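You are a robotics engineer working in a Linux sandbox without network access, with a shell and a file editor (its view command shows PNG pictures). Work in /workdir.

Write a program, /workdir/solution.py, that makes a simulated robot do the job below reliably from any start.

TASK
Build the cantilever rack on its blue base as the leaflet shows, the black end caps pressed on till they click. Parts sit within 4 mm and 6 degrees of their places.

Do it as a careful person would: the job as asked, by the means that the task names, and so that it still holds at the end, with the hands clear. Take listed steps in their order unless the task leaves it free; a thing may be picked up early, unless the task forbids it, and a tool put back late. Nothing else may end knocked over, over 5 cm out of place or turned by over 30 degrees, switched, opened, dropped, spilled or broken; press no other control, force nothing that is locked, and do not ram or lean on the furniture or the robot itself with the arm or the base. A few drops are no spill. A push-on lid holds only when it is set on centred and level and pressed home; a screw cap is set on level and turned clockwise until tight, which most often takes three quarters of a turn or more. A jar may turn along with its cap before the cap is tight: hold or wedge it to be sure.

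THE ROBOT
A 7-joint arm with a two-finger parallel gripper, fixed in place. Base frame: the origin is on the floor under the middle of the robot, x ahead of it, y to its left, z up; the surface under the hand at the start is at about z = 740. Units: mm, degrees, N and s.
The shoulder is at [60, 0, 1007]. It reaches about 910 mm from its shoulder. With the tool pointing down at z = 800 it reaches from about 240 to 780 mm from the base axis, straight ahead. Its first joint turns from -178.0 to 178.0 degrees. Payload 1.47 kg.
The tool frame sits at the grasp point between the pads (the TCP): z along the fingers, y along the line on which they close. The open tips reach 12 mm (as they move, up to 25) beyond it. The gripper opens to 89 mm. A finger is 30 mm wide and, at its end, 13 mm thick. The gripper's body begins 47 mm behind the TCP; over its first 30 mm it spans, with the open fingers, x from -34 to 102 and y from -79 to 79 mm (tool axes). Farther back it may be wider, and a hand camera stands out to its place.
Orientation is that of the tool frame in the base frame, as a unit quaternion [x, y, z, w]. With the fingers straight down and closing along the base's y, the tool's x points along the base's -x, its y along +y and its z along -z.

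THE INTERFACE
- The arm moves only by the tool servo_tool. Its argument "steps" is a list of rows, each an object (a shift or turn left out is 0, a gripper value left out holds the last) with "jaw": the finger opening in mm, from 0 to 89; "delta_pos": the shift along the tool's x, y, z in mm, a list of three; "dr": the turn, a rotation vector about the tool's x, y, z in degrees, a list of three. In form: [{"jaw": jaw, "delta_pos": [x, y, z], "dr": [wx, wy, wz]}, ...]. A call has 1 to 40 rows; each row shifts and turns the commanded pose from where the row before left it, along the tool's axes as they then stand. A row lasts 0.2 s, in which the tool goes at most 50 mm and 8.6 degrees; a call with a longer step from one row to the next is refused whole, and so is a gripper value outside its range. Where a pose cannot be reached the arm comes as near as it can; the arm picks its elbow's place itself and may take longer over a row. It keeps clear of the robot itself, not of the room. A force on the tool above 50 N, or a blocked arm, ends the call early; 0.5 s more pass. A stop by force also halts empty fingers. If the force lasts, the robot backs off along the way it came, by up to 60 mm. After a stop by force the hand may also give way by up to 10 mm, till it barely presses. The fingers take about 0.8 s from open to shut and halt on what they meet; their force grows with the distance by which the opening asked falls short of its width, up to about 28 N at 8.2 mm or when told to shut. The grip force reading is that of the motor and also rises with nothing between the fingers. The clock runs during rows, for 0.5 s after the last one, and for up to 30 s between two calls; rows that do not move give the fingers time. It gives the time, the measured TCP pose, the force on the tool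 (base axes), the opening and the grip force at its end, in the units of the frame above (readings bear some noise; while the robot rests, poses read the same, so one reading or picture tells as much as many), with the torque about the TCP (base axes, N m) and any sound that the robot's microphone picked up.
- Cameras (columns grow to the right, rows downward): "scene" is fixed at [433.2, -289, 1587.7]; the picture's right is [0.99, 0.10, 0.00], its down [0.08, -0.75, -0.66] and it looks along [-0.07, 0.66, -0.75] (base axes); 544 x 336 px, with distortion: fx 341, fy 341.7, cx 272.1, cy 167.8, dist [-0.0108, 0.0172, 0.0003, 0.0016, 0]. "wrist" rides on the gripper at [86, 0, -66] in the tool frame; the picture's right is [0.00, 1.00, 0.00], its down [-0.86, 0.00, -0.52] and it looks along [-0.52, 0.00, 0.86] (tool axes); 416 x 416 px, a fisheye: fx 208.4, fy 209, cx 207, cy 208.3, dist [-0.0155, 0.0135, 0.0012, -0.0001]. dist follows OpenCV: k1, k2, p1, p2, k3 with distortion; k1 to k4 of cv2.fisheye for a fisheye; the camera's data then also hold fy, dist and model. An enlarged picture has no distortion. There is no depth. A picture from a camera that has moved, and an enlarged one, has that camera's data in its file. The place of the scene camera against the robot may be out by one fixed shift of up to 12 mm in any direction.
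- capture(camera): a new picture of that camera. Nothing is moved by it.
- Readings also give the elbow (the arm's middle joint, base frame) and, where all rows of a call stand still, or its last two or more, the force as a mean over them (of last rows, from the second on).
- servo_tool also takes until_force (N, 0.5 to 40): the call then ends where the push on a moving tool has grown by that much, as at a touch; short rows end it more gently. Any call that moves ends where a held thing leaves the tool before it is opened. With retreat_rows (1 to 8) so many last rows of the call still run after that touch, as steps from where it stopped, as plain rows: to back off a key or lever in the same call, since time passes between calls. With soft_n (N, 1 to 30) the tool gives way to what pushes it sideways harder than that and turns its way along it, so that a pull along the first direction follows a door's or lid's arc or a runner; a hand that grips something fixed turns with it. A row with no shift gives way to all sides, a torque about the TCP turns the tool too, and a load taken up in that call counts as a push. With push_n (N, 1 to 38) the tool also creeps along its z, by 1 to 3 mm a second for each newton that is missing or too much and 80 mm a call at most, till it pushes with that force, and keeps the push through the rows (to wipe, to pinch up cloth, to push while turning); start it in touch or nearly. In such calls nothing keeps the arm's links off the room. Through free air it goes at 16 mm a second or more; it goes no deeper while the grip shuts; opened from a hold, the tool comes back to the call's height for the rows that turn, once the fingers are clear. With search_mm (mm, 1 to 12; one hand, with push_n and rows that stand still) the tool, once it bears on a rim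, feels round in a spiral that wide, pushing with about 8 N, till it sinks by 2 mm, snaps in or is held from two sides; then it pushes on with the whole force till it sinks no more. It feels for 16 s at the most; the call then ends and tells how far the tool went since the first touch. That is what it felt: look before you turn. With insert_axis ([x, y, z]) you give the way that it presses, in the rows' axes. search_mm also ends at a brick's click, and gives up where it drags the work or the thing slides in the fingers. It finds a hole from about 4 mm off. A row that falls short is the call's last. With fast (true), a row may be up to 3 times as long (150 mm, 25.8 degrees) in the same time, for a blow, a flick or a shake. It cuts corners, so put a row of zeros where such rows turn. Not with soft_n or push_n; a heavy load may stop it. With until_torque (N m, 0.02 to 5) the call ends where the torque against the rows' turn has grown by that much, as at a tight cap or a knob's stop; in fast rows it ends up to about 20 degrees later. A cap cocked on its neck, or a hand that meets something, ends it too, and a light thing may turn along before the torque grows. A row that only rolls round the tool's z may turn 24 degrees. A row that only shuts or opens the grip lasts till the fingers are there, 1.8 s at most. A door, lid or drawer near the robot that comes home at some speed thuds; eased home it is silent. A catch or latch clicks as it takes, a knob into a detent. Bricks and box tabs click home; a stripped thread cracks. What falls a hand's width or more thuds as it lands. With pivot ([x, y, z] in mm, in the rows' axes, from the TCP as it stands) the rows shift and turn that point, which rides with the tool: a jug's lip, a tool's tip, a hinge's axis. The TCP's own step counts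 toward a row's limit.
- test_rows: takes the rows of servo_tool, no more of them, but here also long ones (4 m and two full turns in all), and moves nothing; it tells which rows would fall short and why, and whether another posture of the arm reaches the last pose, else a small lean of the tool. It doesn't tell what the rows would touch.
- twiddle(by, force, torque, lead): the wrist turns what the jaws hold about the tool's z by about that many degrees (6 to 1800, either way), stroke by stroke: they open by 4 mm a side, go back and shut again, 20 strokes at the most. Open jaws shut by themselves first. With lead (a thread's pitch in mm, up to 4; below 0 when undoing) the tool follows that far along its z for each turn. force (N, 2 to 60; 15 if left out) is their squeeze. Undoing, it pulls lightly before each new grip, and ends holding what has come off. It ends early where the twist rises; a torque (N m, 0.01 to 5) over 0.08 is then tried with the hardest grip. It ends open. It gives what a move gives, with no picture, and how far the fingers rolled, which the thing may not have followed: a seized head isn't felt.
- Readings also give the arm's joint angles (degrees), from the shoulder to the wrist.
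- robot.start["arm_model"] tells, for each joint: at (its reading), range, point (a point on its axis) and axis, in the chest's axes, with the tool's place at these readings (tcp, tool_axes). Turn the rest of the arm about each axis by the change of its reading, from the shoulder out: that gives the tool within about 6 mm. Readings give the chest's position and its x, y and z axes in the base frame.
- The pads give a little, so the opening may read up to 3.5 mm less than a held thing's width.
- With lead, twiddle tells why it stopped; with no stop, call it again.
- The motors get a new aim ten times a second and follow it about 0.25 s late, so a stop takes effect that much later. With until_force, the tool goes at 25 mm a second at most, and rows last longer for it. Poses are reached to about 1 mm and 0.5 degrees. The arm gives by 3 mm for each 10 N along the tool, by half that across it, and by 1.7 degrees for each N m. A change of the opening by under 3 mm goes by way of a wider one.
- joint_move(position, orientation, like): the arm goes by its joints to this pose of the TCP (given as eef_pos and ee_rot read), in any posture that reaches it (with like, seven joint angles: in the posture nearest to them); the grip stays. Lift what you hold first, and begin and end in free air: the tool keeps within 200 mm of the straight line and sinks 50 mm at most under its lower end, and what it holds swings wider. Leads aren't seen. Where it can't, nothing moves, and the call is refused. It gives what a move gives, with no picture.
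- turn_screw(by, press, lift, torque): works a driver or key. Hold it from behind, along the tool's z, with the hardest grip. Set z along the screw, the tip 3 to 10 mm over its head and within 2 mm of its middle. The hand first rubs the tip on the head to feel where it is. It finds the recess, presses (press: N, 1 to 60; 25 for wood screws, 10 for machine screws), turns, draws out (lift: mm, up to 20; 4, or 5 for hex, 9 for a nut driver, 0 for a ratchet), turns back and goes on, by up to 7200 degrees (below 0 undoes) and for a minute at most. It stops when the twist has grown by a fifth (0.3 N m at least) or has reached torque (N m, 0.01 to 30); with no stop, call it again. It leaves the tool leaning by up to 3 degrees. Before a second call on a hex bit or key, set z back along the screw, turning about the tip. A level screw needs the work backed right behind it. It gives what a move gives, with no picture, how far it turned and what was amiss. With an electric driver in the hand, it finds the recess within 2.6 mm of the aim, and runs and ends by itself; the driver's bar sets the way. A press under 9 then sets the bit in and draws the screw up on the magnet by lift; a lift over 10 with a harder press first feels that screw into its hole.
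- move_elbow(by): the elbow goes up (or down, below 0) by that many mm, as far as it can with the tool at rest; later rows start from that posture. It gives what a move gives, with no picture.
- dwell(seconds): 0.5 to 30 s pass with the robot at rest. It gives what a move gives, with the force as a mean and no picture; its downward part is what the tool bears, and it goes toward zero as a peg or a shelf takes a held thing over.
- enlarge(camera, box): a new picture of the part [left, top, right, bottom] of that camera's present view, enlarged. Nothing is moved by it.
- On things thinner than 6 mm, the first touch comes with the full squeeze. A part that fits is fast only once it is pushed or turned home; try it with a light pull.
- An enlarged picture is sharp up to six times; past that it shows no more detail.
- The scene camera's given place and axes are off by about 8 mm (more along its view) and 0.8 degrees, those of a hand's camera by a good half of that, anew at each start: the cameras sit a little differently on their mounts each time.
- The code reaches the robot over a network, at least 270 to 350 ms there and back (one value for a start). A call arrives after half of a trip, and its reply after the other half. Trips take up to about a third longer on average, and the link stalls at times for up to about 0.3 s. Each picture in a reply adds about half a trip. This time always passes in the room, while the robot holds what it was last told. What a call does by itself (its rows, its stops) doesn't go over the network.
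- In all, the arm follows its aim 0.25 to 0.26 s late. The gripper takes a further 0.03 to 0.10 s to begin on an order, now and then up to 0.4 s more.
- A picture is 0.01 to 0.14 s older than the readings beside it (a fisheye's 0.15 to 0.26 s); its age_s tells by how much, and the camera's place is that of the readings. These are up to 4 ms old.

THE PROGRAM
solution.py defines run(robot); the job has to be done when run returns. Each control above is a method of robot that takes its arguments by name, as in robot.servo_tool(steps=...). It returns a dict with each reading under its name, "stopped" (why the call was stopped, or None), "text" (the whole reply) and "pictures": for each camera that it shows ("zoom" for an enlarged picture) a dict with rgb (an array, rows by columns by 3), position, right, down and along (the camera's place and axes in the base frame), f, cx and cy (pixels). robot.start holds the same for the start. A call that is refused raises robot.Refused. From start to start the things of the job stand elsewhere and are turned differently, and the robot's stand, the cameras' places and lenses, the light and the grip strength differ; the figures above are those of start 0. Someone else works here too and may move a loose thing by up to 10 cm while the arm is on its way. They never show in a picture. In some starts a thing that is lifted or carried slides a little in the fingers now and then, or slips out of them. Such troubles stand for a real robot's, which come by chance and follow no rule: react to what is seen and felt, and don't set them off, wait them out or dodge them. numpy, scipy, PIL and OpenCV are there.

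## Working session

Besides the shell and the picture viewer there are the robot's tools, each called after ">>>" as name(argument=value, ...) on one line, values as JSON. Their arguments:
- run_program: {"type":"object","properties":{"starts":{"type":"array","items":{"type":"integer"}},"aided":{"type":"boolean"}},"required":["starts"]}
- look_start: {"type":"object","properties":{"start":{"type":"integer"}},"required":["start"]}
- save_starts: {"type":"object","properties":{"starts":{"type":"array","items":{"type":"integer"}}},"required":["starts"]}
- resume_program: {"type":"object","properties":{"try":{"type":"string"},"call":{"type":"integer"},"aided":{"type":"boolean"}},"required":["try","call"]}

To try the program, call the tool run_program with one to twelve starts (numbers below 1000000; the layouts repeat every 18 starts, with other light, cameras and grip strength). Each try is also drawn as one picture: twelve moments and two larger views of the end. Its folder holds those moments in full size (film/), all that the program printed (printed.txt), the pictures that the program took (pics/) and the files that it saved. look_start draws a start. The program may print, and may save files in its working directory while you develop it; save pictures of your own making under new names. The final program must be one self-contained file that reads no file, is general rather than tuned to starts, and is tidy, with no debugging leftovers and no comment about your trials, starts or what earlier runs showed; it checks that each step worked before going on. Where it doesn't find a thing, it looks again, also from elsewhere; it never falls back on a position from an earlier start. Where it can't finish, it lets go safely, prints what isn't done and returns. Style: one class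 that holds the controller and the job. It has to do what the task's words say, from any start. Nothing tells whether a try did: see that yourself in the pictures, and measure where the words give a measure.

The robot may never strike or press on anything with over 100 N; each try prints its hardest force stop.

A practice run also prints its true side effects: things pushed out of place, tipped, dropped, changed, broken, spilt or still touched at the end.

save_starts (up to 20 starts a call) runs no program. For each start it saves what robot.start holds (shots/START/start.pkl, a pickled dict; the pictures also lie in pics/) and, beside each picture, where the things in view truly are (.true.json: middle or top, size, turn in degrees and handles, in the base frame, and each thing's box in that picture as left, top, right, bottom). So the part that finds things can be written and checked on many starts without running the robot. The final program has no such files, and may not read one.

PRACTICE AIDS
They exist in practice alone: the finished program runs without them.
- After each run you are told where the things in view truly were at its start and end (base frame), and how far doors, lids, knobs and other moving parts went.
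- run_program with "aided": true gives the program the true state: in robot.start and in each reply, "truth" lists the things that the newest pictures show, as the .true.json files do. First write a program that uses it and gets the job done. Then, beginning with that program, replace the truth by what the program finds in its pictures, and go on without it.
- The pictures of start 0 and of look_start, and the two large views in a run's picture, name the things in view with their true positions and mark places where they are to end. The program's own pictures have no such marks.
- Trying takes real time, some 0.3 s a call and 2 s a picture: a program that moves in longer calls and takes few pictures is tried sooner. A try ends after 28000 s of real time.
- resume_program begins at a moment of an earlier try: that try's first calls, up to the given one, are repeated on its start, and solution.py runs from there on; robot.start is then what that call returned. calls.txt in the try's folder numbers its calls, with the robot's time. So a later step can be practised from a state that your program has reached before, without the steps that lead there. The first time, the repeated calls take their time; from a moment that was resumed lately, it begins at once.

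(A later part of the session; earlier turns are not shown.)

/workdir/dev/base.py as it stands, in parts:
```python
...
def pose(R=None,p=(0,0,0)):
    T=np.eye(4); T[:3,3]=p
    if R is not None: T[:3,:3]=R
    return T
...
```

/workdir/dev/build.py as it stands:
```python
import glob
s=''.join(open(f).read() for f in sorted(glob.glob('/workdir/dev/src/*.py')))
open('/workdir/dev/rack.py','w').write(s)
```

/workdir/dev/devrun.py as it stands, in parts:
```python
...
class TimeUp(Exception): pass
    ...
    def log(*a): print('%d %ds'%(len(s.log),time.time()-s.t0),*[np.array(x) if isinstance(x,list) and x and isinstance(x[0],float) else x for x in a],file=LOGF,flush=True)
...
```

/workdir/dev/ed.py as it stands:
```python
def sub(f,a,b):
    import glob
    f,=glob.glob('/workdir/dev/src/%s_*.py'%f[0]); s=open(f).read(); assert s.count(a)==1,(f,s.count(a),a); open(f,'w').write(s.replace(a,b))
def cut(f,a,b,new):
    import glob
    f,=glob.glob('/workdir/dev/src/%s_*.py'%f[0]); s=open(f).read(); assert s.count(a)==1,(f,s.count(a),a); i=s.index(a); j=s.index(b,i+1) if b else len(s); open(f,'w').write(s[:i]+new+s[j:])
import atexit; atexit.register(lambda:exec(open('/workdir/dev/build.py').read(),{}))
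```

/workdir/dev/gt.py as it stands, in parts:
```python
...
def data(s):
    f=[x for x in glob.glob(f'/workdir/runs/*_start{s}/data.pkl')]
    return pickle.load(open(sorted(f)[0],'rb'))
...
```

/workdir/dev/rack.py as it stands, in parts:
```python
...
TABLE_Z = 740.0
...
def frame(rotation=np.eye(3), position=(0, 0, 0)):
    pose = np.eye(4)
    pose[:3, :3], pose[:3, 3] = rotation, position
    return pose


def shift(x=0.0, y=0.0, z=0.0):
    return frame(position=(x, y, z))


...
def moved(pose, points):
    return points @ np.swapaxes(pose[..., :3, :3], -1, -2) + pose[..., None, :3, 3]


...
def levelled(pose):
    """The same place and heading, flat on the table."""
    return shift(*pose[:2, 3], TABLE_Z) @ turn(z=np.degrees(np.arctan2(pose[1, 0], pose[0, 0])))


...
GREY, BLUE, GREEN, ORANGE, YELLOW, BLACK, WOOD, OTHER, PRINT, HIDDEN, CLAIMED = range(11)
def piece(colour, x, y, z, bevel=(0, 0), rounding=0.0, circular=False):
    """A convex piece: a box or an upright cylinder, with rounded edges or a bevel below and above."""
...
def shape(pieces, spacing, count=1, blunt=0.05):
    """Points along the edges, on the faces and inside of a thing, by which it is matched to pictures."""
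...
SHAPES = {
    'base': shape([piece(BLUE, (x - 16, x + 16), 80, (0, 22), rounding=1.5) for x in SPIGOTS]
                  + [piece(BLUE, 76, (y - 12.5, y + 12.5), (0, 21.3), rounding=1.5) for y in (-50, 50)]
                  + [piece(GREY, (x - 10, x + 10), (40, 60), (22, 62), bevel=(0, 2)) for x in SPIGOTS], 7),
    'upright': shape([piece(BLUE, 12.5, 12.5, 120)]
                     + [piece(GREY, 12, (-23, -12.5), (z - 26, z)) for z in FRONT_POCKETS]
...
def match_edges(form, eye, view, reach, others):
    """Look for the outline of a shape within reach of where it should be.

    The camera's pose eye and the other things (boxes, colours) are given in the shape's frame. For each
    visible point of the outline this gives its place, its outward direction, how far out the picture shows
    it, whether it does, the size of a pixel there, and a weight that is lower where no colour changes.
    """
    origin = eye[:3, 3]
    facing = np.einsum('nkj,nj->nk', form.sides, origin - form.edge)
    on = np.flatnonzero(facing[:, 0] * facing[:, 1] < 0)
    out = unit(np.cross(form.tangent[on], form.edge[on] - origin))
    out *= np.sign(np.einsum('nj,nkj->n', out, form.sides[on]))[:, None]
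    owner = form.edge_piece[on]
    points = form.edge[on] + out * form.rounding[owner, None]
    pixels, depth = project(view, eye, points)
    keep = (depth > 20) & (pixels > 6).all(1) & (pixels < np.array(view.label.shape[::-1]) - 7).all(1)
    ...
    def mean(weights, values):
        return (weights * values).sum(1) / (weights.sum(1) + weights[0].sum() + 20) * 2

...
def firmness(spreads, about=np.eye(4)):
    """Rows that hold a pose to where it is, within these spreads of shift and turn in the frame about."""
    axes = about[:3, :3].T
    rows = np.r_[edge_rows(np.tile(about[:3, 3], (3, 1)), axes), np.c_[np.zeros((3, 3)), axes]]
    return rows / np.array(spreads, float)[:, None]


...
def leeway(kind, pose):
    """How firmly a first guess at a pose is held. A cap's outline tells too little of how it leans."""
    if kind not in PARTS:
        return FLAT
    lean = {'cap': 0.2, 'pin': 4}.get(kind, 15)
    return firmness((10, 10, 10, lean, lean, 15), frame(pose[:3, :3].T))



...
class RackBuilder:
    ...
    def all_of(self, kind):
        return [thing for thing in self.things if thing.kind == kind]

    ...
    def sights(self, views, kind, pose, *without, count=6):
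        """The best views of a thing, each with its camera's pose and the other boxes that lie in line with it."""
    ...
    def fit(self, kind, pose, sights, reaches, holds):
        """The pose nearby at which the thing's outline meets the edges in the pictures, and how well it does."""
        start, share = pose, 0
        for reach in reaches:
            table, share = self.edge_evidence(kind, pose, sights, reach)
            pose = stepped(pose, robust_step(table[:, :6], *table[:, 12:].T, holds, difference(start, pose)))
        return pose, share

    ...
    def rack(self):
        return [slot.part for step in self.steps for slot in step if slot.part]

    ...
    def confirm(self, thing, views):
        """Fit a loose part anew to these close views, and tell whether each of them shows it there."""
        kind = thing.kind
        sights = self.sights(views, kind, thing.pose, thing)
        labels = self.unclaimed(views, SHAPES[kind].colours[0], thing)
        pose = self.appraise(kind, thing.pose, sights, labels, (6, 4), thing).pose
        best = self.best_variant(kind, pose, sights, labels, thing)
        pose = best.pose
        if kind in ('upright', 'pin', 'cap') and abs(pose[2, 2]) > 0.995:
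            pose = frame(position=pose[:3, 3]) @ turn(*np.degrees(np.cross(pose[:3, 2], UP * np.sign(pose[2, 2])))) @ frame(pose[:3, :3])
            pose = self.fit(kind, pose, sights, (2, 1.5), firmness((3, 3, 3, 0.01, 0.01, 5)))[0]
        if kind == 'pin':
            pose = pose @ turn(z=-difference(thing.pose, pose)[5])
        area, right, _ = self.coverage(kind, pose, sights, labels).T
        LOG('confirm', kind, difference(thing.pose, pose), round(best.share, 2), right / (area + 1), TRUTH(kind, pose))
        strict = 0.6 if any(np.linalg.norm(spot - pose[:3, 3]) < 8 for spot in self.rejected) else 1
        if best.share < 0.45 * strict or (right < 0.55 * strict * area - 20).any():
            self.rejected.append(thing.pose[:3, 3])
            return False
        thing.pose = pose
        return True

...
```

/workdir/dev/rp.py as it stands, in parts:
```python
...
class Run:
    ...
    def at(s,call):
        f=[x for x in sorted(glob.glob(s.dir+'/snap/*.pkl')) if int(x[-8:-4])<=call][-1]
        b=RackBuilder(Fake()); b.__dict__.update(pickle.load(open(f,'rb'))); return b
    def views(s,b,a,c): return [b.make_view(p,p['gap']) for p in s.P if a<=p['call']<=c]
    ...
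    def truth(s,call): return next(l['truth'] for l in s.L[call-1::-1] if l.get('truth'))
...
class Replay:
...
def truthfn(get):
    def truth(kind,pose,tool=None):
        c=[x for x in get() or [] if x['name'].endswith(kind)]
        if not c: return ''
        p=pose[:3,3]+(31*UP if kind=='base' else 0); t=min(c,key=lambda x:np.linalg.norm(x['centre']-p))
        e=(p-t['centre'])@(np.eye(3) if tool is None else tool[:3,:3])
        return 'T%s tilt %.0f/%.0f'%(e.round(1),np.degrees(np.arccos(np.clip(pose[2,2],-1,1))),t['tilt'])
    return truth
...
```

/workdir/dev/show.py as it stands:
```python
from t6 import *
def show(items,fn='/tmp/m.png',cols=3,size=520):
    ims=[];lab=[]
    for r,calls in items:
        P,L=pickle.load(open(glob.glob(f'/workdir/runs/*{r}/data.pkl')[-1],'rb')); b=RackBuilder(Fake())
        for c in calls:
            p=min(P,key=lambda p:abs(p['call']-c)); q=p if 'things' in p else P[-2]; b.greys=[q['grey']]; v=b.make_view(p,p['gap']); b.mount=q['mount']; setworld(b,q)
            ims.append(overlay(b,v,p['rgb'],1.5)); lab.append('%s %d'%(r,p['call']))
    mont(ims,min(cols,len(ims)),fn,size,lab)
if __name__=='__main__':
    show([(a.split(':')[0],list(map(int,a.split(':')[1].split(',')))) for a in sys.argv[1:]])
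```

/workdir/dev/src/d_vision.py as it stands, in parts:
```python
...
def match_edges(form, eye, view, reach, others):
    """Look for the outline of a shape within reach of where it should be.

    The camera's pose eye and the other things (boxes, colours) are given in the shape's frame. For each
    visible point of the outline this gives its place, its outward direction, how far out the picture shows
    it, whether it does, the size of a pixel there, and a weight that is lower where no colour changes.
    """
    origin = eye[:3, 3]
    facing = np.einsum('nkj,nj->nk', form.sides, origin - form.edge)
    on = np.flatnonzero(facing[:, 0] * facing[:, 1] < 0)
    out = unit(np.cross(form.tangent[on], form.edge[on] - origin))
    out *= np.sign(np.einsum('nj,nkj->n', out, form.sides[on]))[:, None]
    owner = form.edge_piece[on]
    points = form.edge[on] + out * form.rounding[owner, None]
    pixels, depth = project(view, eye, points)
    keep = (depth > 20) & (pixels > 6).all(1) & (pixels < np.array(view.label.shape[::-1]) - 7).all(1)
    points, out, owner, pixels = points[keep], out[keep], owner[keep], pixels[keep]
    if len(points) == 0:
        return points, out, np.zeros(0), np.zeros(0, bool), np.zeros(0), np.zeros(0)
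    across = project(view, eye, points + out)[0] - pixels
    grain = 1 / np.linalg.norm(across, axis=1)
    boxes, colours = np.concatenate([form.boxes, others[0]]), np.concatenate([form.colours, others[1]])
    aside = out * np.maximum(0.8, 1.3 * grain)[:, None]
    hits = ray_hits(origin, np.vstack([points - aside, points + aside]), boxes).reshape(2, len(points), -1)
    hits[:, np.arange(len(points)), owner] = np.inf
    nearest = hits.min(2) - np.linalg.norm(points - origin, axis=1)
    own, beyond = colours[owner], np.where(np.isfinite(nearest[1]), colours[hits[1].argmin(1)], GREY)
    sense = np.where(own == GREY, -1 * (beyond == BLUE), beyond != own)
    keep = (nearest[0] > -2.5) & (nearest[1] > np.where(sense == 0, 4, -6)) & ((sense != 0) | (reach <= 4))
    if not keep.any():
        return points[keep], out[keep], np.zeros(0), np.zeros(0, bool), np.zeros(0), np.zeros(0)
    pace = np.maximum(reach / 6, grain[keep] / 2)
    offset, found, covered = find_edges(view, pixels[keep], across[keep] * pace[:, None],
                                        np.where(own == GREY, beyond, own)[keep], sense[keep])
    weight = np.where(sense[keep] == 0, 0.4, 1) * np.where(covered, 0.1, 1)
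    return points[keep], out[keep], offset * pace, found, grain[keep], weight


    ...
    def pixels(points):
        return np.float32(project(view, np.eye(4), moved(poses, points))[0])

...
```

View /tmp/m.png

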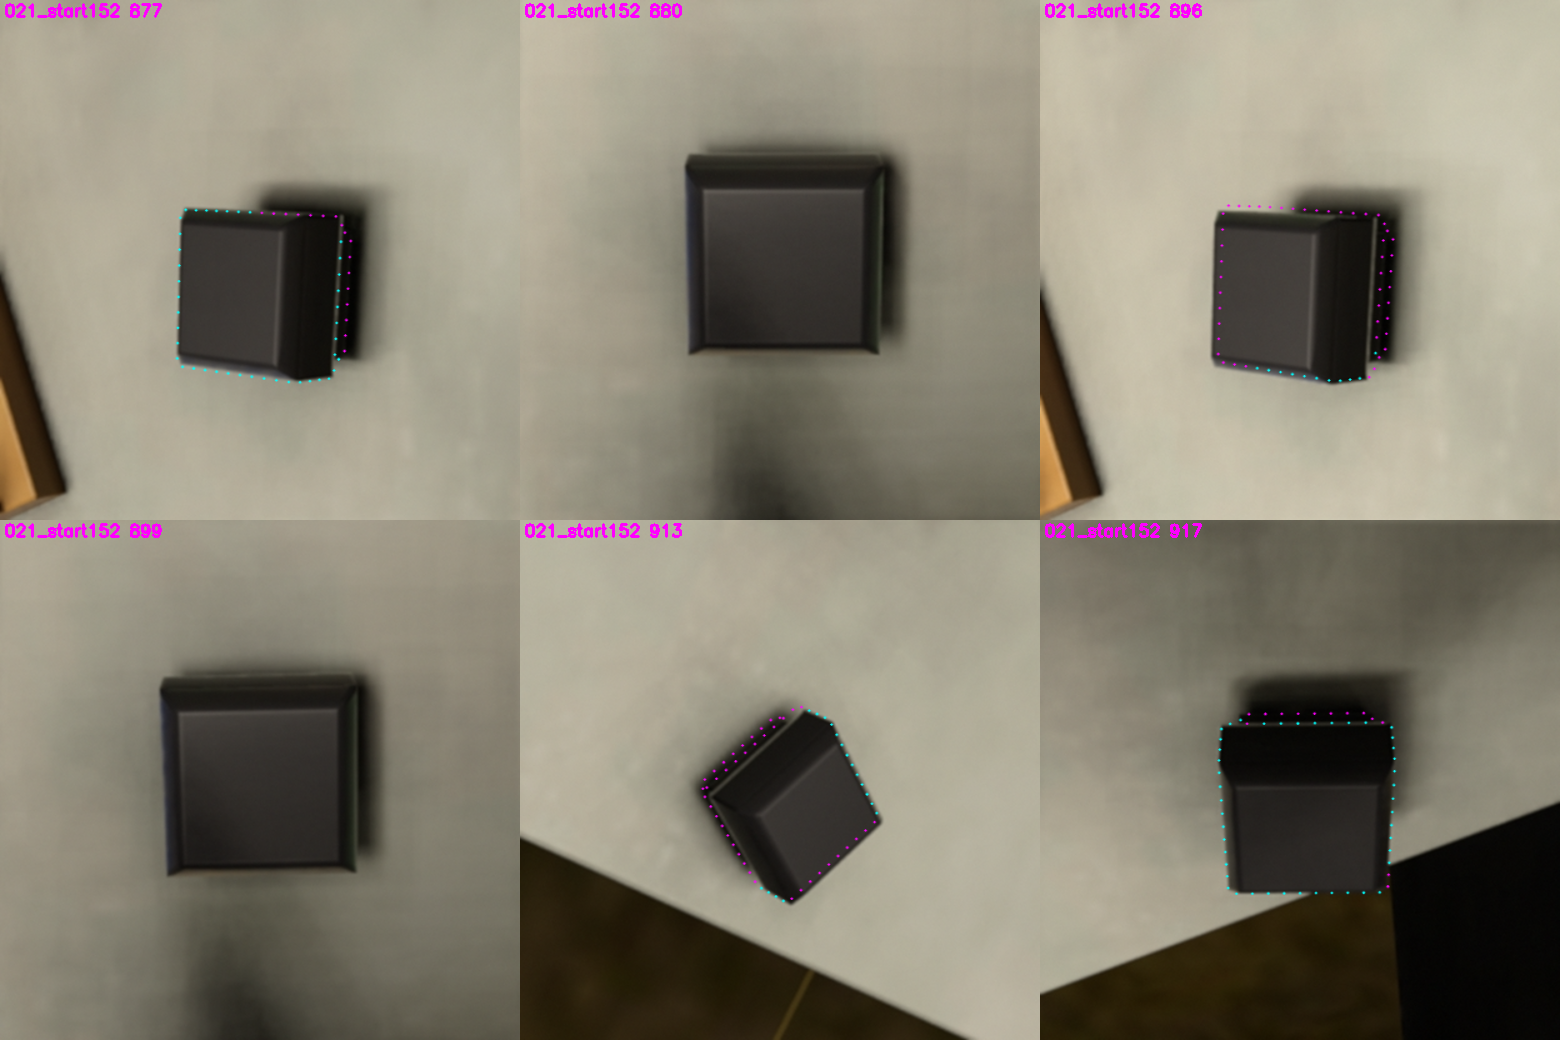

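```bash
cd /workdir/dev; cat > t23.py <<'E'
# replays the confirm steps of a kind
from rp import *
import re,sys
kind=sys.argv[1]
for name in sys.argv[2:]:
  for d in sorted(glob.glob('/workdir/runs/'+name+'*')):
    if not os.path.exists(d+'/data.pkl') or not os.path.exists(d+'/snap'): continue
    calls=[int(l.split()[0]) for l in open(d+'/log.txt') if ' confirm '+kind in l]
    if not calls: continue
    r=Run(d.split('/')[-1]); print(d)
    for c in calls:
        b=r.at(c-1); V=r.views(b,c-6,c)[-2:]; b.rejected=[]
        tip=V[-1].tool[:3,3]+60*V[-1].tool[:3,2]
        t=min(b.all_of(kind),key=lambda t:np.linalg.norm(t.pose[:3,3]-tip))
        rack.TRUTH=truthfn(lambda:r.truth(c)); rack.LOG=lambda *a:print(c,*a,end=' ')
        print(b.confirm(t,V),t.pose[:3,3])
E
export OMP_NUM_THREADS=1 OPENBLAS_NUM_THREADS=1; python3 t23.py cap 018 019 020 021 2>&1 | cut -c1-150
cat > /tmp/e.py <<'E'
from ed import *
sub('d','''    """How firmly a first guess at a pose is held. A cap's outline tells too little of how it leans."""
''','''    """How firmly a first guess at a pose is held. A cap merges with its shadow, so its outline tells less."""
''')
sub('d',"""    return firmness((10, 10, 10, lean, lean, 15), frame(pose[:3, :3].T))
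""","""    grounded = kind == 'cap' and abs(moved(pose, SHAPES[kind].vertices)[:, 2].min() - TABLE_Z) < 0.01
    return firmness((10, 10, 0.1 if grounded else 10, lean, lean, 15), frame(pose[:3, :3].T))
""")
sub('j',"""if kind in ('upright', 'pin', 'cap') and abs(pose[2, 2]) > 0.995:""","""if kind in ('upright', 'pin') and abs(pose[2, 2]) > 0.995:""")
sub('j',"""if best.share < 0.45 * strict or""","""if best.share < (0.25 if kind == 'cap' else 0.45) * strict or""")
E
PYTHONPATH=. python3 /tmp/e.py;  python3 t23.py cap 018 019 020 021 2>&1 | cut -c1-150
```

```text
/workdir/runs/019_start111
85 confirm cap [ -0.23   0.51   1.02  -0.     0.   -14.85] 0.71 [0.95 0.98]  True [475.97 386.8  750.52]
92 confirm cap [0.03 0.14 0.33 0.   0.   0.19] 0.7 [0.9  0.96]  True [475.99 386.95 750.89]
/workdir/runs/019_start112
127 confirm cap [-0.29  1.4   0.32  0.   -0.   -0.11] 0.6 [0.95 0.92]  True [615.31 340.53 749.82]
158 confirm cap [-2.63 -3.66 -4.99  0.   -0.    5.05] 0.1 [0.5  0.65]  False [-353.95  398.22  749.5 ]
/workdir/runs/019_start118
142 confirm cap [ 0.74  1.09  0.65  0.    0.   -0.73] 0.64 [0.94 0.97]  True [603.91 -33.34 750.15]
165 confirm cap [-0.78  1.17  0.19 -0.   -0.    5.72] 0.6 [0.95 0.95]  True [514.62  38.65 749.69]
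186 confirm cap [ 0.13 -1.42  2.47 68.91 69.87 70.02] 0.25 [0.95 0.91]  False [671.83  79.26 749.5 ]
202 confirm cap [-0.04 -0.03  0.74 -0.    0.    0.13] 0.56 [0.91 0.96]  True [600.15   6.13 750.24]
/workdir/runs/019_start121
161 confirm cap [-1.97  0.42  0.33  0.   -0.   -0.06] 0.58 [0.94 0.98]  True [580.56 293.71 749.83]
/workdir/runs/021_start149
209 confirm cap [ -0.8   -0.89   1.26 179.98  -1.23  -0.15] 0.38 [0.94 0.98]  False [439.6  568.93 750.9 ]
225 confirm cap [-0.18  0.08  0.06 -0.   -0.    2.2 ] 0.37 [0.97 0.97]  False [439.71 568.93 749.12]
/workdir/runs/021_start152
880 confirm cap [-0.13 -0.04  0.41  0.03  0.08 -0.96] 0.35 [0.93 0.96]  False [712.79  99.91 750.49]
899 confirm cap [-0.66  0.21  1.97  0.01 -0.01  0.42] 0.22 [0.95 0.97]  False [713.32  99.49 749.22]
917 confirm cap [-0.25  0.32  1.59  0.01  0.    0.26] 0.54 [0.94 0.94]  True [367.15 -34.7  750.35]
1079 confirm cap [ 0.03 -1.13  3.23 -0.1  -0.05 -0.03] 0.33 [0.96 0.93]  False [713.27  99.71 748.46]
1097 confirm cap [-0.87 -0.24  2.31  0.02  0.   -0.46] 0.26 [0.97 0.96]  False [713.16  99.78 749.28]
1217 confirm cap [-0.92 -0.02  3.08  0.04 -0.02 -0.03] 0.32 [0.95 0.96]  False [713.44  99.77 748.6 ]
1235 confirm cap [-0.95 -0.22  2.32  0.03 -0.   -0.54] 0.28 [0.95 0.97]  False [713.25  99.82 749.18]
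/workdir/runs/021_start153
766 confirm cap [-0.17  0.08  0.61  0.    0.05  0.3 ] 0.6 [0.91 0.96]  True [607.29 334.81 750.11]
792 confirm cap [ 0.04  0.33  0.94 -0.01 -0.04  0.17] 0.62 [0.95 0.98]  True [398.85  88.   750.29]
/workdir/runs/019_start111
85 confirm cap [ -0.46   0.43   0.16  -0.22   0.11 -14.83] 0.69 [0.96 0.97]  True [475.79 386.65 749.66]
92 confirm cap [ 0.2   0.17 -0.83  0.16  0.01  0.42] 0.63 [0.95 0.98]  True [476.16 387.   749.73]
/workdir/runs/019_start112
127 confirm cap [-0.35  1.41  0.08  0.21 -0.01 -0.15] 0.53 [0.95 0.91]  True [615.28 340.47 749.58]
158 confirm cap [-2.8  -4.62  0.03 -0.02 -0.04  7.97] 0.02 [0.46 0.58]  False [-353.95  398.22  749.5 ]
/workdir/runs/019_start118
142 confirm cap [ 0.75  1.05  0.15  0.04  0.02 -0.61] 0.62 [0.97 0.98]  True [603.94 -33.35 749.65]
165 confirm cap [-0.79  1.14  0.06 -0.1  -0.07  5.78] 0.6 [0.95 0.96]  True [514.6   38.62 749.56]
186 confirm cap [ 0.39 -1.4   2.98 68.89 69.94 70.19] 0.24 [0.95 0.91]  False [671.83  79.26 749.5 ]
202 confirm cap [ 0.05  0.07  0.15 -0.12 -0.03  0.02] 0.51 [0.94 0.96]  True [600.06   6.03 749.65]
/workdir/runs/019_start121
161 confirm cap [-2.06  0.4   0.05  0.12 -0.04 -0.18] 0.55 [0.94 0.98]  True [580.52 293.63 749.55]
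/workdir/runs/021_start149
209 confirm cap [-0.34 -0.14 -1.34  0.04  0.02 -1.61] 0.18 [0.97 0.96]  False [439.6  568.93 750.9 ]
225 confirm cap [-0.24  0.04  0.38 -0.3   0.06  2.27] 0.44 [0.98 0.97]  True [439.5  569.06 749.5 ]
/workdir/runs/021_start152
880 confirm cap [-0.2  -0.08 -0.86 -0.01  0.05 -0.86] 0.44 [0.93 0.98]  True [712.85  99.7  749.63]
899 confirm cap [-0.58  0.25  0.43 -0.02  0.04  0.31] 0.25 [0.95 0.97]  False [713.32  99.49 749.22]
917 confirm cap [-0.6   0.3   0.79  0.05  0.01  0.43] 0.52 [0.96 0.98]  True [366.83 -34.56 749.56]
1079 confirm cap [ 0.41 -0.94  1.14 -0.03  0.11  6.84] 0.22 [1.   0.98]  False [713.27  99.71 748.46]
1097 confirm cap [-0.53 -0.42  0.29  0.16  0.04  4.03] 0.21 [0.98 1.  ]  False [713.16  99.78 749.28]
1217 confirm cap [-0.8  -0.39  0.98  0.15  0.02  6.78] 0.23 [0.97 0.99]  False [713.44  99.77 748.6 ]
1235 confirm cap [-0.49 -0.28  0.4   0.2   0.05  2.78] 0.23 [0.98 1.  ]  False [713.25  99.82 749.18]
/workdir/runs/021_start153
766 confirm cap [-0.38  0.12  0.1   0.1   0.1   0.1 ] 0.6 [0.92 0.96]  True [607.11 334.71 749.59]
792 confirm cap [ 0.    0.41  0.27  0.08 -0.02  0.52] 0.62 [0.96 0.98]  True [398.77  87.97 749.61]
```

```bash
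cd /workdir/dev; export OMP_NUM_THREADS=1 OPENBLAS_NUM_THREADS=1; cat > /tmp/e.py <<'E'
from ed import *
sub('d',"""    on = np.flatnonzero(facing[:, 0] * facing[:, 1] < 0)
""","""    crease = (facing.min(1) > 0) & (np.abs(form.sides[:, :, 2]).max(1) > 0.99) & (form.colours[0] == BLACK)
    on = np.flatnonzero((facing[:, 0] * facing[:, 1] < 0) | crease)
""")
sub('d',"""    points, out, owner, pixels = points[keep], out[keep], owner[keep], pixels[keep]
""","""    points, out, owner, pixels, crease = points[keep], out[keep], owner[keep], pixels[keep], crease[on][keep]
""")
sub('d',"""    sense = np.where(own == GREY, -1 * (beyond == BLUE), beyond != own)
""","""    sense = np.where(own == GREY, -1 * (beyond == BLUE), (beyond != own) & ~crease)
""")
sub('d',"""    weight = np.where(sense[keep] == 0, 0.4, 1) * np.where(covered, 0.1, 1)
""","""    weight = np.where((sense == 0) & ~crease, 0.4, 1)[keep] * np.where(covered, 0.1, 1)
""")
E
cp src/d_vision.py /tmp/d_bak.py; PYTHONPATH=. python3 /tmp/e.py;  python3 t23.py cap 018 019 020 021 2>&1 | cut -c1-150; python3 show.py 019_start118:183,186 021_start149:206,209 021_start152:1076,1079
```

```text
/workdir/runs/019_start111
85 confirm cap [ -0.81   0.15   0.12  -0.09  -0.25 -15.07] 0.57 [0.96 0.98]  True [475.57 386.26 749.62]
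92 confirm cap [ 0.32  0.34 -0.87  0.13  0.1   0.49] 0.47 [0.89 0.98]  True [476.26 387.17 749.69]
/workdir/runs/019_start112
127 confirm cap [-0.23  1.65  0.19  0.01 -0.3  -1.63] 0.43 [0.94 0.93]  True [615.1  340.66 749.69]
158 confirm cap [ 2.48 -5.53  2.99 73.76 61.38 61.51] 0.2 [0.46 0.48]  False [-353.95  398.22  749.5 ]
/workdir/runs/019_start118
142 confirm cap [ 0.81  0.99  0.16  0.11  0.1  -0.67] 0.56 [0.96 0.98]  True [604.02 -33.35 749.66]
165 confirm cap [-0.69  0.72  0.09 -0.15 -0.22  6.28] 0.59 [0.97 0.95]  True [514.6   38.19 749.59]
186 confirm cap [ 0.06 -0.03  0.15  0.02 -0.26 -0.29] 0.32 [0.92 0.95]  True [671.89  79.24 749.65]
202 confirm cap [-0.16  0.51  0.15 -0.04  0.13 -0.92] 0.28 [0.92 0.97]  True [600.27   5.59 749.65]
/workdir/runs/019_start121
161 confirm cap [-1.75  0.33  0.16  0.04 -0.1  -0.47] 0.17 [0.93 0.97]  False [582.1  295.01 749.5 ]
/workdir/runs/021_start149
209 confirm cap [-0.21 -0.2  -1.23  0.17 -0.12 -1.04] 0.24 [0.98 0.96]  False [439.6  568.93 750.9 ]
225 confirm cap [-0.41 -0.11  0.41 -0.05 -0.04  2.52] 0.37 [0.98 0.97]  True [439.29 568.97 749.52]
/workdir/runs/021_start152
880 confirm cap [-0.86 -0.4  -0.83  0.02 -0.01  0.6 ] 0.26 [0.93 1.  ]  True [713.08  99.   749.66]
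899 confirm cap [ 0.   -0.36  0.42  0.02 -0.    0.75] 0.18 [0.93 0.97]  False [713.32  99.49 749.22]
917 confirm cap [-0.5   0.2   0.83  0.02  0.08  0.53] 0.44 [0.96 0.98]  True [366.87 -34.68 749.6 ]
1079 confirm cap [-0.18  0.1   1.16 -0.11  0.08  1.72] 0.22 [0.99 0.98]  False [713.27  99.71 748.46]
1097 confirm cap [0.27 0.05 0.33 0.06 0.1  0.75] 0.28 [0.98 0.99]  True [713.15 100.06 749.6 ]
1217 confirm cap [0.14 0.08 1.01 0.14 0.09 1.72] 0.16 [0.96 1.  ]  False [713.44  99.77 748.6 ]
1235 confirm cap [0.12 0.07 0.42 0.06 0.19 0.76] 0.29 [0.96 1.  ]  True [713.19  99.94 749.6 ]
/workdir/runs/021_start153
766 confirm cap [-0.79  0.18  0.12  0.08 -0.28 -0.21] 0.6 [0.91 0.95]  True [606.76 334.48 749.61]
792 confirm cap [0.16 0.19 0.26 0.05 0.1  0.84] 0.42 [0.97 0.98]  True [398.99  88.13 749.6 ]
```

View /tmp/m.png

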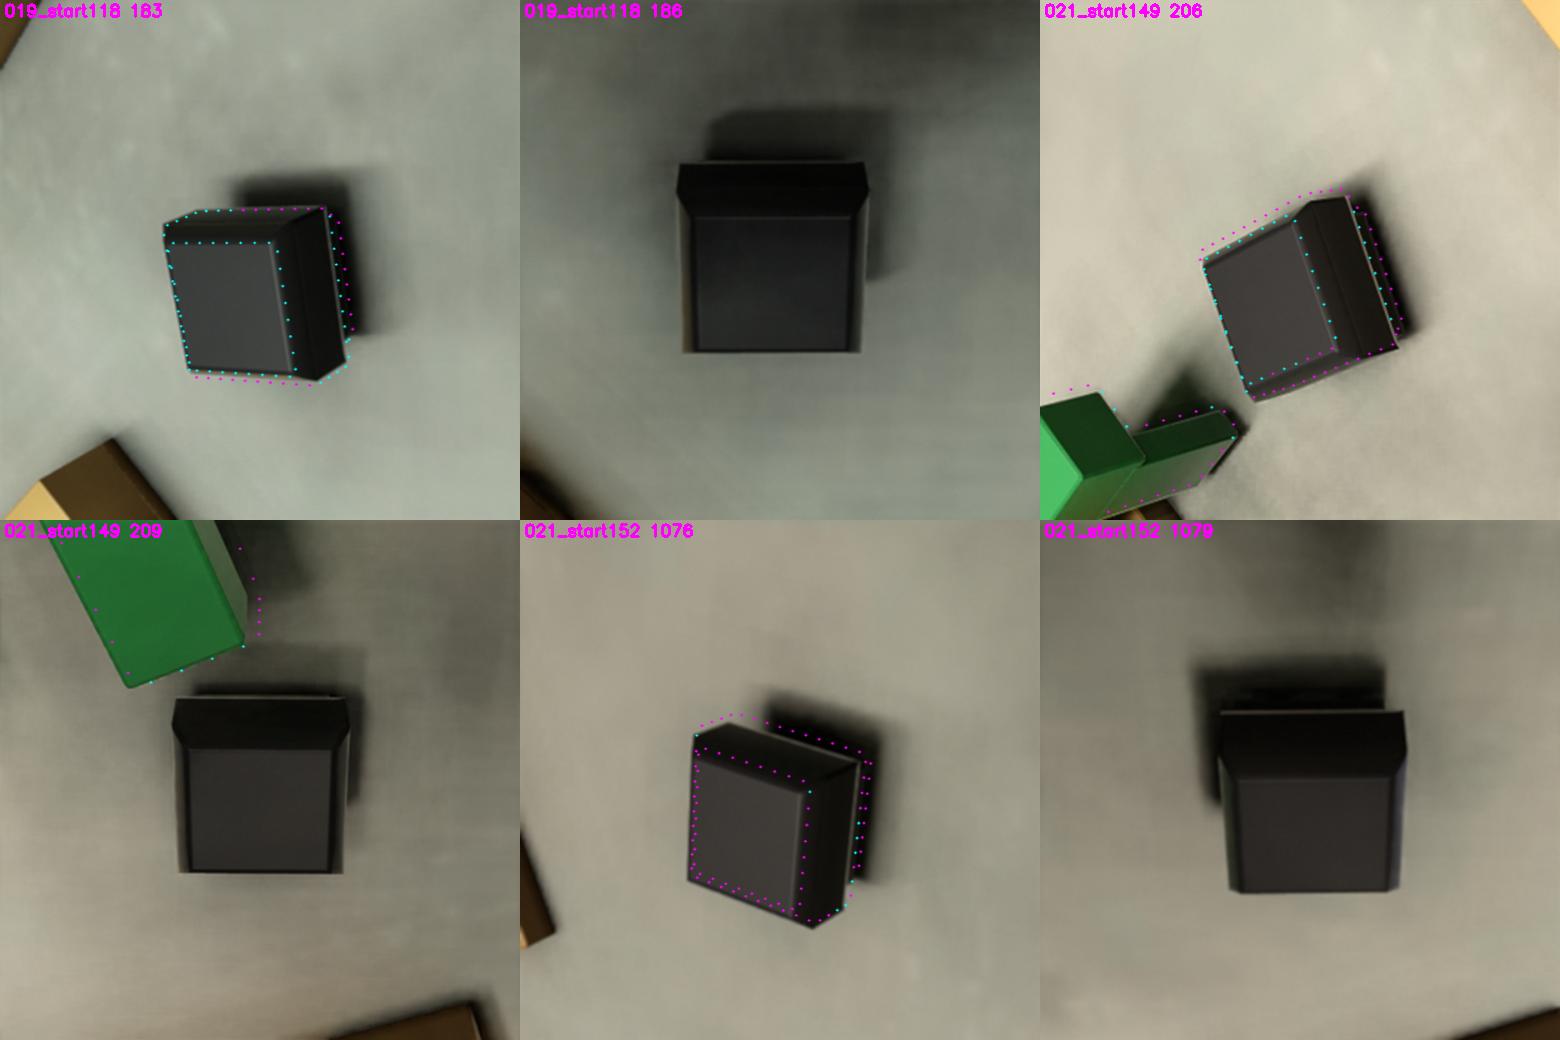

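```bash
cd /workdir/dev; export OMP_NUM_THREADS=1 OPENBLAS_NUM_THREADS=1; cat > t24.py <<'E'
from rp import *
C=[]
for name,calls in (('019_start111',(85,92)),('019_start112',(127,)),('019_start118',(142,165,186,202)),('019_start121',(161,)),('021_start149',(209,225)),('021_start152',(880,899,917,1079,1097,1217,1235)),('021_start153',(766,792))):
    r=Run(name)
    for c in calls:
        b=r.at(c-1); V=r.views(b,c-6,c)[-2:]; tip=V[-1].tool[:3,3]+60*V[-1].tool[:3,2]
        t=min(b.all_of('cap'),key=lambda t:np.linalg.norm(t.pose[:3,3]-tip)); C.append((b,V,t,[p['rgb'] for p in r.P if c-6<=p['call']<=c][-2:]))
pickle.dump([(dict((k,v) for k,v in b.__dict__.items() if k!='robot'),V,t,I) for b,V,t,I in C],open('/tmp/caps.pkl','wb'))
def score(z,free=False):
    o=[];P=[]
    for b,V,t,_ in C:
        s=b.sights(V,'cap',t.pose,t); p=levelled(t.pose)@shift(z=z)
        p,sh=b.fit('cap',p,s,(4,3,2,2),firmness((10,10,3 if free else .1,.2,.2,15))); o.append(sh); P.append(p[2,3]-740)
    return '%.2f'%np.mean(o),np.round(o,1),np.round(np.mean(P),1)
for bev in (1.5,2,2.5,3):
  for half in (12.5,):
    SHAPES['cap']=shape([piece(BLACK,half,half,(-2.5,9.5),bevel=(0,bev)),piece(BLACK,10,10,(-9.5,-2.5),bevel=(1,0))],2.5,count=2)
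    for z,f in ((9.5,0),(10.5,0),(10,1)): print(bev,half,z,f,*score(z,f))
E
python3 t24.py
```

```text
1.5 12.5 9.5 0 0.47 [0.5 0.5 0.4 0.5 0.6 0.4 0.5 0.4 0.3 0.4 0.5 0.3 0.4 0.5 0.5 0.5 0.5 0.5 0.5] 9.6
1.5 12.5 10.5 0 0.54 [0.6 0.6 0.4 0.5 0.6 0.5 0.6 0.5 0.5 0.5 0.5 0.5 0.6 0.6 0.6 0.6 0.6 0.5 0.6] 10.5
1.5 12.5 10 1 0.54 [0.6 0.6 0.4 0.6 0.6 0.5 0.5 0.4 0.5 0.4 0.5 0.5 0.6 0.6 0.6 0.6 0.6 0.5 0.6] 10.4
2 12.5 9.5 0 0.48 [0.6 0.5 0.5 0.6 0.6 0.6 0.4 0.3 0.2 0.4 0.4 0.3 0.4 0.5 0.6 0.6 0.5 0.6 0.5] 9.6
2 12.5 10.5 0 0.59 [0.7 0.6 0.5 0.7 0.6 0.6 0.6 0.5 0.5 0.6 0.6 0.5 0.7 0.6 0.6 0.6 0.6 0.6 0.7] 10.5
2 12.5 10 1 0.59 [0.7 0.6 0.5 0.7 0.6 0.6 0.6 0.5 0.4 0.5 0.6 0.5 0.7 0.7 0.6 0.6 0.7 0.6 0.7] 10.9
2.5 12.5 9.5 0 0.39 [0.6 0.4 0.4 0.5 0.5 0.5 0.2 0.1 0.  0.4 0.5 0.1 0.4 0.4 0.5 0.4 0.5 0.5 0.5] 9.6
2.5 12.5 10.5 0 0.54 [0.6 0.6 0.6 0.7 0.6 0.6 0.3 0.4 0.2 0.6 0.5 0.4 0.6 0.6 0.6 0.6 0.6 0.6 0.6] 10.6
2.5 12.5 10 1 0.52 [0.6 0.7 0.6 0.7 0.6 0.6 0.4 0.5 0.1 0.4 0.5 0.4 0.6 0.5 0.5 0.5 0.5 0.6 0.6] 11.3
3 12.5 9.5 0 0.36 [0.5 0.4 0.4 0.5 0.4 0.3 0.2 0.1 0.1 0.3 0.5 0.5 0.3 0.3 0.4 0.3 0.4 0.4 0.4] 9.6
3 12.5 10.5 0 0.43 [0.6 0.5 0.4 0.4 0.4 0.5 0.3 0.4 0.1 0.4 0.5 0.4 0.5 0.4 0.5 0.4 0.5 0.5 0.5] 10.6
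3 12.5 10 1 0.42 [0.6 0.6 0.4 0.5 0.4 0.5 0.2 0.4 0.1 0.3 0.6 0.5 0.5 0.4 0.4 0.3 0.3 0.5 0.5] 11.3
```

```bash
cd /workdir/dev; export OMP_NUM_THREADS=1 OPENBLAS_NUM_THREADS=1; cat > /tmp/e.py <<'E'
from ed import *
sub('d','''A cap merges with its shadow, so its outline tells less.''','''A cap's outline tells too little of how it leans.''')
sub('d',"""    grounded = kind == 'cap' and abs(moved(pose, SHAPES[kind].vertices)[:, 2].min() - TABLE_Z) < 0.01
    return firmness((10, 10, 0.1 if grounded else 10, lean, lean, 15), frame(pose[:3, :3].T))
""","""    return firmness((10, 10, 10, lean, lean, 15), frame(pose[:3, :3].T))
""")
sub('d',"""    it, whether it does, the size of a pixel there, and a weight that is lower where no colour changes.
""","""    it, whether it does, the size of a pixel there, and a weight that is lower where no colour changes.
    A black thing merges with its shadow, so the creases round its top count as outline too.
""")
sub('j',"(0.25 if kind == 'cap' else 0.45)","(0.3 if kind == 'cap' else 0.45)")
E
PYTHONPATH=. python3 /tmp/e.py;  python3 t23.py cap 018 019 020 021 2>&1 | cut -c1-150; cat t_see.py; cat t_cap.py | head -30
```

```text
/workdir/runs/019_start111
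85 confirm cap [ -0.48   0.49   1.22  -0.15  -0.22 -14.84] 0.61 [0.95 0.97]  True [475.75 386.69 750.72]
92 confirm cap [ 0.14 -0.    0.67  0.11  0.06 -0.04] 0.64 [0.92 0.97]  True [476.12 386.81 751.23]
/workdir/runs/019_start112
127 confirm cap [-0.19  1.31  1.29 -0.01 -0.2  -0.76] 0.56 [0.91 0.92]  True [615.43 340.59 750.79]
158 confirm cap [ 1.01 -3.7  -5.23 69.15 69.2  69.22] 0.17 [0.47 0.58]  False [-353.95  398.22  749.5 ]
/workdir/runs/019_start118
142 confirm cap [ 0.91  1.08  1.07  0.11  0.11 -0.73] 0.69 [0.94 0.97]  True [604.01 -33.2  750.57]
165 confirm cap [-0.67  0.71  0.27 -0.16 -0.23  6.12] 0.33 [0.96 0.96]  True [514.62  38.17 749.77]
186 confirm cap [ 0.6  -0.64  1.49 -0.03 -0.25 -0.08] 0.65 [0.92 0.93]  True [672.51  78.7  750.99]
202 confirm cap [-0.33  0.63  1.35 -0.06  0.13 -0.42] 0.28 [0.91 0.97]  False [600.11   6.1  749.5 ]
/workdir/runs/019_start121
161 confirm cap [-1.17 -0.17  1.41  0.04 -0.06 -0.22] 0.18 [0.92 0.95]  False [582.1  295.01 749.5 ]
/workdir/runs/021_start149
209 confirm cap [-0.27 -0.15 -0.66  0.22 -0.12 -0.68] 0.25 [0.97 0.96]  False [439.6  568.93 750.9 ]
225 confirm cap [-0.43 -0.03  0.73 -0.06 -0.03  2.39] 0.33 [0.98 0.97]  True [439.3  569.05 749.85]
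/workdir/runs/021_start152
880 confirm cap [-0.7  -0.35  0.59  0.03 -0.06  0.05] 0.28 [0.94 0.99]  False [712.79  99.91 750.49]
899 confirm cap [-0.13 -0.34  2.    0.1  -0.    0.67] 0.17 [0.93 0.97]  False [713.32  99.49 749.22]
917 confirm cap [0.11 0.29 1.99 0.03 0.04 0.04] 0.69 [0.93 0.94]  True [367.46 -34.88 750.76]
1079 confirm cap [ 0.67 -2.2   4.19 -0.27 -0.01  0.26] 0.27 [0.97 0.93]  False [713.27  99.71 748.46]
1097 confirm cap [-2.02 -0.89  3.16  0.01  0.23 -0.2 ] 0.31 [0.96 0.98]  True [713.79  97.67 752.44]
1217 confirm cap [-1.88 -0.53  3.9   0.02  0.19  0.22] 0.32 [0.96 0.97]  True [713.7   97.83 752.5 ]
1235 confirm cap [-2.07 -0.85  3.17  0.01  0.29 -0.22] 0.31 [0.95 0.98]  True [713.83  97.66 752.35]
/workdir/runs/021_start153
766 confirm cap [-0.63  0.02  0.59  0.08 -0.28 -0.13] 0.61 [0.91 0.95]  True [606.99 334.47 750.08]
792 confirm cap [0.03 0.05 1.29 0.04 0.09 0.27] 0.46 [0.95 0.96]  True [399.13  88.01 750.63]
from gt import *
def diff(b,s):
    th=pickle.load(open(f'/workdir/dev/gt/{45+(s-45)%18}.pkl','rb'))[0]; out=[]
    for k,p in th:
        if k not in ('arm','tie','upright','pin'): continue
        c=b.all_of(k)
        if not c: continue
        x=min(c,key=lambda x:np.linalg.norm(x.pose[:3,3]-p[:3,3])); d=difference(p,x.pose); a=np.linalg.norm(d[3:]) if k!='pin' else np.degrees(np.arccos(min(1,p[:3,2]@x.pose[:3,2])))
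        if np.linalg.norm(d[:3])>3.5 or a>9: out.append('%s@%s d%.0f a%.0f'%(k,p[:3,3].astype(int).tolist(),np.linalg.norm(d[:3]),a))
    return {k:f.count-len(b.all_of(k)) for k,f in SHAPES.items() if len(b.all_of(k))!=f.count},out
def see(s,dbg=None):
    b,P,V=load(s); t=time.time()
    b.map_table(V[:3]); b.find_leaflet(V[:21]); B=b.place_base(V[3:21])
    if not B: print(s,'no base'); return b,P,V
    B.pose=b.calibrate(B.pose,V[3:],(6,4,3,2,2)); b.map_table(V); B.slot=b.steps[0][0]; B.slot.part=B
    un=b.update(V[3:])
    print(s,'L%d'%(s%18),int(time.time()-t),*diff(b,s),[(*t.pose[:3,3].astype(int).tolist(),int(np.degrees(np.arccos(t.pose[2,2])))) for t in b.all_of('cap')],'unclear',[u[:2].astype(int).tolist() for u in un],flush=True)
    pickle.dump(([(x.kind,x.pose) for x in b.things],b.mount,b.table),open(f'/tmp/w{s}.pkl','wb'))
    return b,P,V
def one(s): see(s)
if __name__=='__main__':
    from multiprocessing import Pool
    with Pool(2) as p: p.map(one,list(map(int,sys.argv[1:])),1)
from gt import *
def one(s):
    b,P,V=world(s); b.things=[t for t in b.things if t.kind!='cap']; b.map_table(V[:3]); ims=[]
    for v,p in zip(V,P):
        g=p['rgb'].max(2); bg=cv2.medianBlur(g,int(v.f/7)*2+1); x=p['rgb']/b.grey
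        v.label[v.label==BLACK]=GREY
        v.label[(g<.72*bg)&(np.ptp(x,axis=2)<.13)]=BLACK
    b.table.within=(b.table.inset>8)&(box_distance(b.table.cells.reshape(-1,3)+8*UP,b.scenery()[0]).min(1).reshape(b.table.inset.shape)>8)
    b.find(V[3:],'cap')
    for t in b.all_of('cap'):
        v=b.best_views(V,t.pose[:3,3],1)[0]; u=project(v,v.tool@b.mount,t.pose[:3,3])[0]; r=v.f/12
        im=overlay(b,v,P[[x.number for x in V].index(v.number)]['rgb'],4); ims.append(cv2.getRectSubPix(im,(int(8*r),)*2,tuple(4*u)))
    print(s,[(t.pose[:3,3].round().tolist(),int(np.degrees(np.arccos(t.pose[2,2])))) for t in b.all_of('cap')],flush=True)
    pickle.dump(([(x.kind,x.pose) for x in b.things],b.mount,b.grey),open(f'/workdir/dev/gt/{s}.pkl','wb'))
    return (ims+[np.zeros((9,9,3),np.uint8)]*2)[:2]
from multiprocessing import Pool
with Pool(2) as p: ims=sum(p.map(one,range(45,63),1),[])
mont(ims,12,'/tmp/a.png',150,[45+k//2 for k in range(36)])
```

```bash
cd /workdir/dev; export OMP_NUM_THREADS=1 OPENBLAS_NUM_THREADS=1; cat > /tmp/e.py <<'E'
from ed import *
sub('d','''A cap's outline tells too little of how it leans.''','''A cap's outline tells little of its lean or its height.''')
sub('d',"""    return firmness((10, 10, 10, lean, lean, 15), frame(pose[:3, :3].T))
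""","""    grounded = kind == 'cap' and abs(moved(pose, SHAPES[kind].vertices)[:, 2].min() - TABLE_Z) < 0.01
    return firmness((10, 10, 0.25 if grounded else 10, lean, lean, 15), frame(pose[:3, :3].T))
""")
sub('j',"(0.3 if kind == 'cap' else 0.45)","(0.15 if kind == 'cap' else 0.45)")
E
PYTHONPATH=. python3 /tmp/e.py;  python3 t23.py cap 018 019 020 021 2>&1 | cut -c1-150 | grep confirm; timeout 560 python3 t_see.py $(seq 45 62) 2>&1 | cut -c1-220
```

```text
85 confirm cap [ -0.7    0.28   0.49  -0.1   -0.22 -14.93] 0.59 [0.96 0.98]  True [475.63 386.42 749.99]
92 confirm cap [ 0.22  0.15 -0.16  0.13  0.09  0.16] 0.6 [0.91 0.97]  True [476.18 386.98 750.39]
127 confirm cap [-0.24  1.47  0.73  0.02 -0.18 -1.15] 0.54 [0.94 0.93]  True [615.27 340.6  750.23]
158 confirm cap [  1.29  -4.28   3.06  60.94 -81.03 -80.8 ] 0.16 [0.4  0.58]  False [-353.95  398.22  749.5 ]
142 confirm cap [ 0.86  1.02  0.58  0.1   0.14 -0.73] 0.62 [0.95 0.98]  True [604.03 -33.28 750.08]
165 confirm cap [-0.72  0.84  0.35 -0.12 -0.24  6.16] 0.54 [0.95 0.96]  True [514.6   38.31 749.85]
186 confirm cap [ 0.29 -0.31  0.74  0.   -0.26 -0.27] 0.52 [0.92 0.94]  True [672.16  78.98 750.24]
202 confirm cap [-0.34  0.59  0.7  -0.05  0.13 -0.65] 0.25 [0.91 0.97]  True [600.46   5.51 750.2 ]
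161 confirm cap [-1.59  0.21  0.71  0.05 -0.02 -0.58] 0.16 [0.91 0.96]  True [580.96 293.88 750.21]
209 confirm cap [-0.23 -0.16 -0.96  0.21 -0.13 -0.79] 0.25 [0.98 0.96]  True [439.67 568.67 749.94]
225 confirm cap [-0.42 -0.01  0.48 -0.06 -0.03  2.7 ] 0.35 [0.98 0.97]  True [439.32 569.06 749.6 ]
880 confirm cap [-0.69 -0.39 -0.05  0.03 -0.03  0.31] 0.25 [0.93 1.  ]  True [713.08  99.17 750.44]
899 confirm cap [ 0.01 -0.3   1.16  0.06  0.01  0.62] 0.18 [0.93 0.97]  True [713.29  99.19 750.38]
917 confirm cap [-0.29  0.24  1.23  0.02  0.07  0.39] 0.56 [0.95 0.97]  True [367.08 -34.74 750.  ]
1079 confirm cap [  0.82  -1.66   1.39 179.58  10.16  -0.  ] 0.26 [1.   0.96]  True [713.86  97.96 749.84]
1097 confirm cap [-0.08 -0.25  0.79  0.1   0.13  0.45] 0.17 [1.   0.99]  True [713.4   99.67 750.06]
1217 confirm cap [-0.08  0.06  1.45  0.11  0.1   1.15] 0.17 [0.97 1.  ]  True [713.37  99.69 750.05]
1235 confirm cap [-0.19 -0.17  0.8   0.1   0.22  0.69] 0.18 [0.98 1.  ]  True [713.39  99.6  749.98]
766 confirm cap [-0.72  0.12  0.33  0.08 -0.28 -0.18] 0.6 [0.92 0.95]  True [606.85 334.48 749.82]
792 confirm cap [0.13 0.18 0.63 0.05 0.09 0.48] 0.44 [0.97 0.98]  True [399.    88.1  749.97]
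46 L10 17 {} ['tie@[478, 408, 762] d2 a180'] [(604, -34, 749, 0), (514, 37, 749, 0)] unclear []
45 L9 17 {} [] [(606, 335, 749, 0), (398, 88, 749, 0)] unclear []
47 L11 13 {} ['arm@[216, -135, 750] d20 a87', 'tie@[477, -268, 762] d2 a180', 'tie@[622, -388, 760] d18 a87'] [(311, -728, 749, 0), (374, -668, 749, 0)] unclear []
51 L15 13 {} ['tie@[499, -281, 762] d5 a180'] [(292, -647, 749, 0), (254, -466, 749, 0)] unclear []
53 L17 13 {} [] [(437, -189, 749, 0), (386, -152, 749, 0)] unclear []
54 L0 17 {} ['arm@[-12, 468, 746] d26 a179'] [(562, 49, 749, 0), (328, 154, 749, 0)] unclear []
59 L5 13 {} ['tie@[308, 516, 762] d1 a180', 'tie@[306, 566, 762] d1 a180'] [(511, 288, 749, 0), (438, 568, 749, 0)] unclear []
61 L7 11 {} ['arm@[330, 600, 759] d19 a90', 'tie@[513, 323, 762] d5 a5', 'tie@[563, 311, 765] d1 a180'] [(446, -63, 749, 0), (286, 244, 749, 0)] unclear []
60 L6 17 {} ['tie@[424, 476, 788] d25 a180'] [(671, 20, 749, 0), (629, 54, 749, 0)] unclear []
62 L8 13 {} [] [(367, -35, 749, 0), (713, 99, 749, 0)] unclear []
multiprocessing.pool.RemoteTraceback: 
"""
Traceback (most recent call last):
  File "/workdir/dev/t_see.py", line 20, in one
    def one(s): see(s)
                ~~~^^^
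  File "/workdir/dev/t_see.py", line 17, in see
    print(s,'L%d'%(s%18),int(time.time()-t),*diff(b,s),[(*t.pose[:3,3].astype(int).tolist(),int(np.degrees(np.arccos(t.pose[2,2])))) for t in b.all_of('cap')],'unclear',[u[:2].astype(int).tolist() for u in un],flush=True
                                                                                                                                                                          ^^^^^^^^^^^^
AttributeError: 'tuple' object has no attribute 'astype'
"""

The above exception was the direct cause of the following exception:

Traceback (most recent call last):
  File "/workdir/dev/t_see.py", line 23, in <module>
    with Pool(2) as p: p.map(one,list(map(int,sys.argv[1:])),1)
                       ~~~~~^^^^^^^^^^^^^^^^^^^^^^^^^^^^^^^^^^^
AttributeError: 'tuple' object has no attribute 'astype'
```

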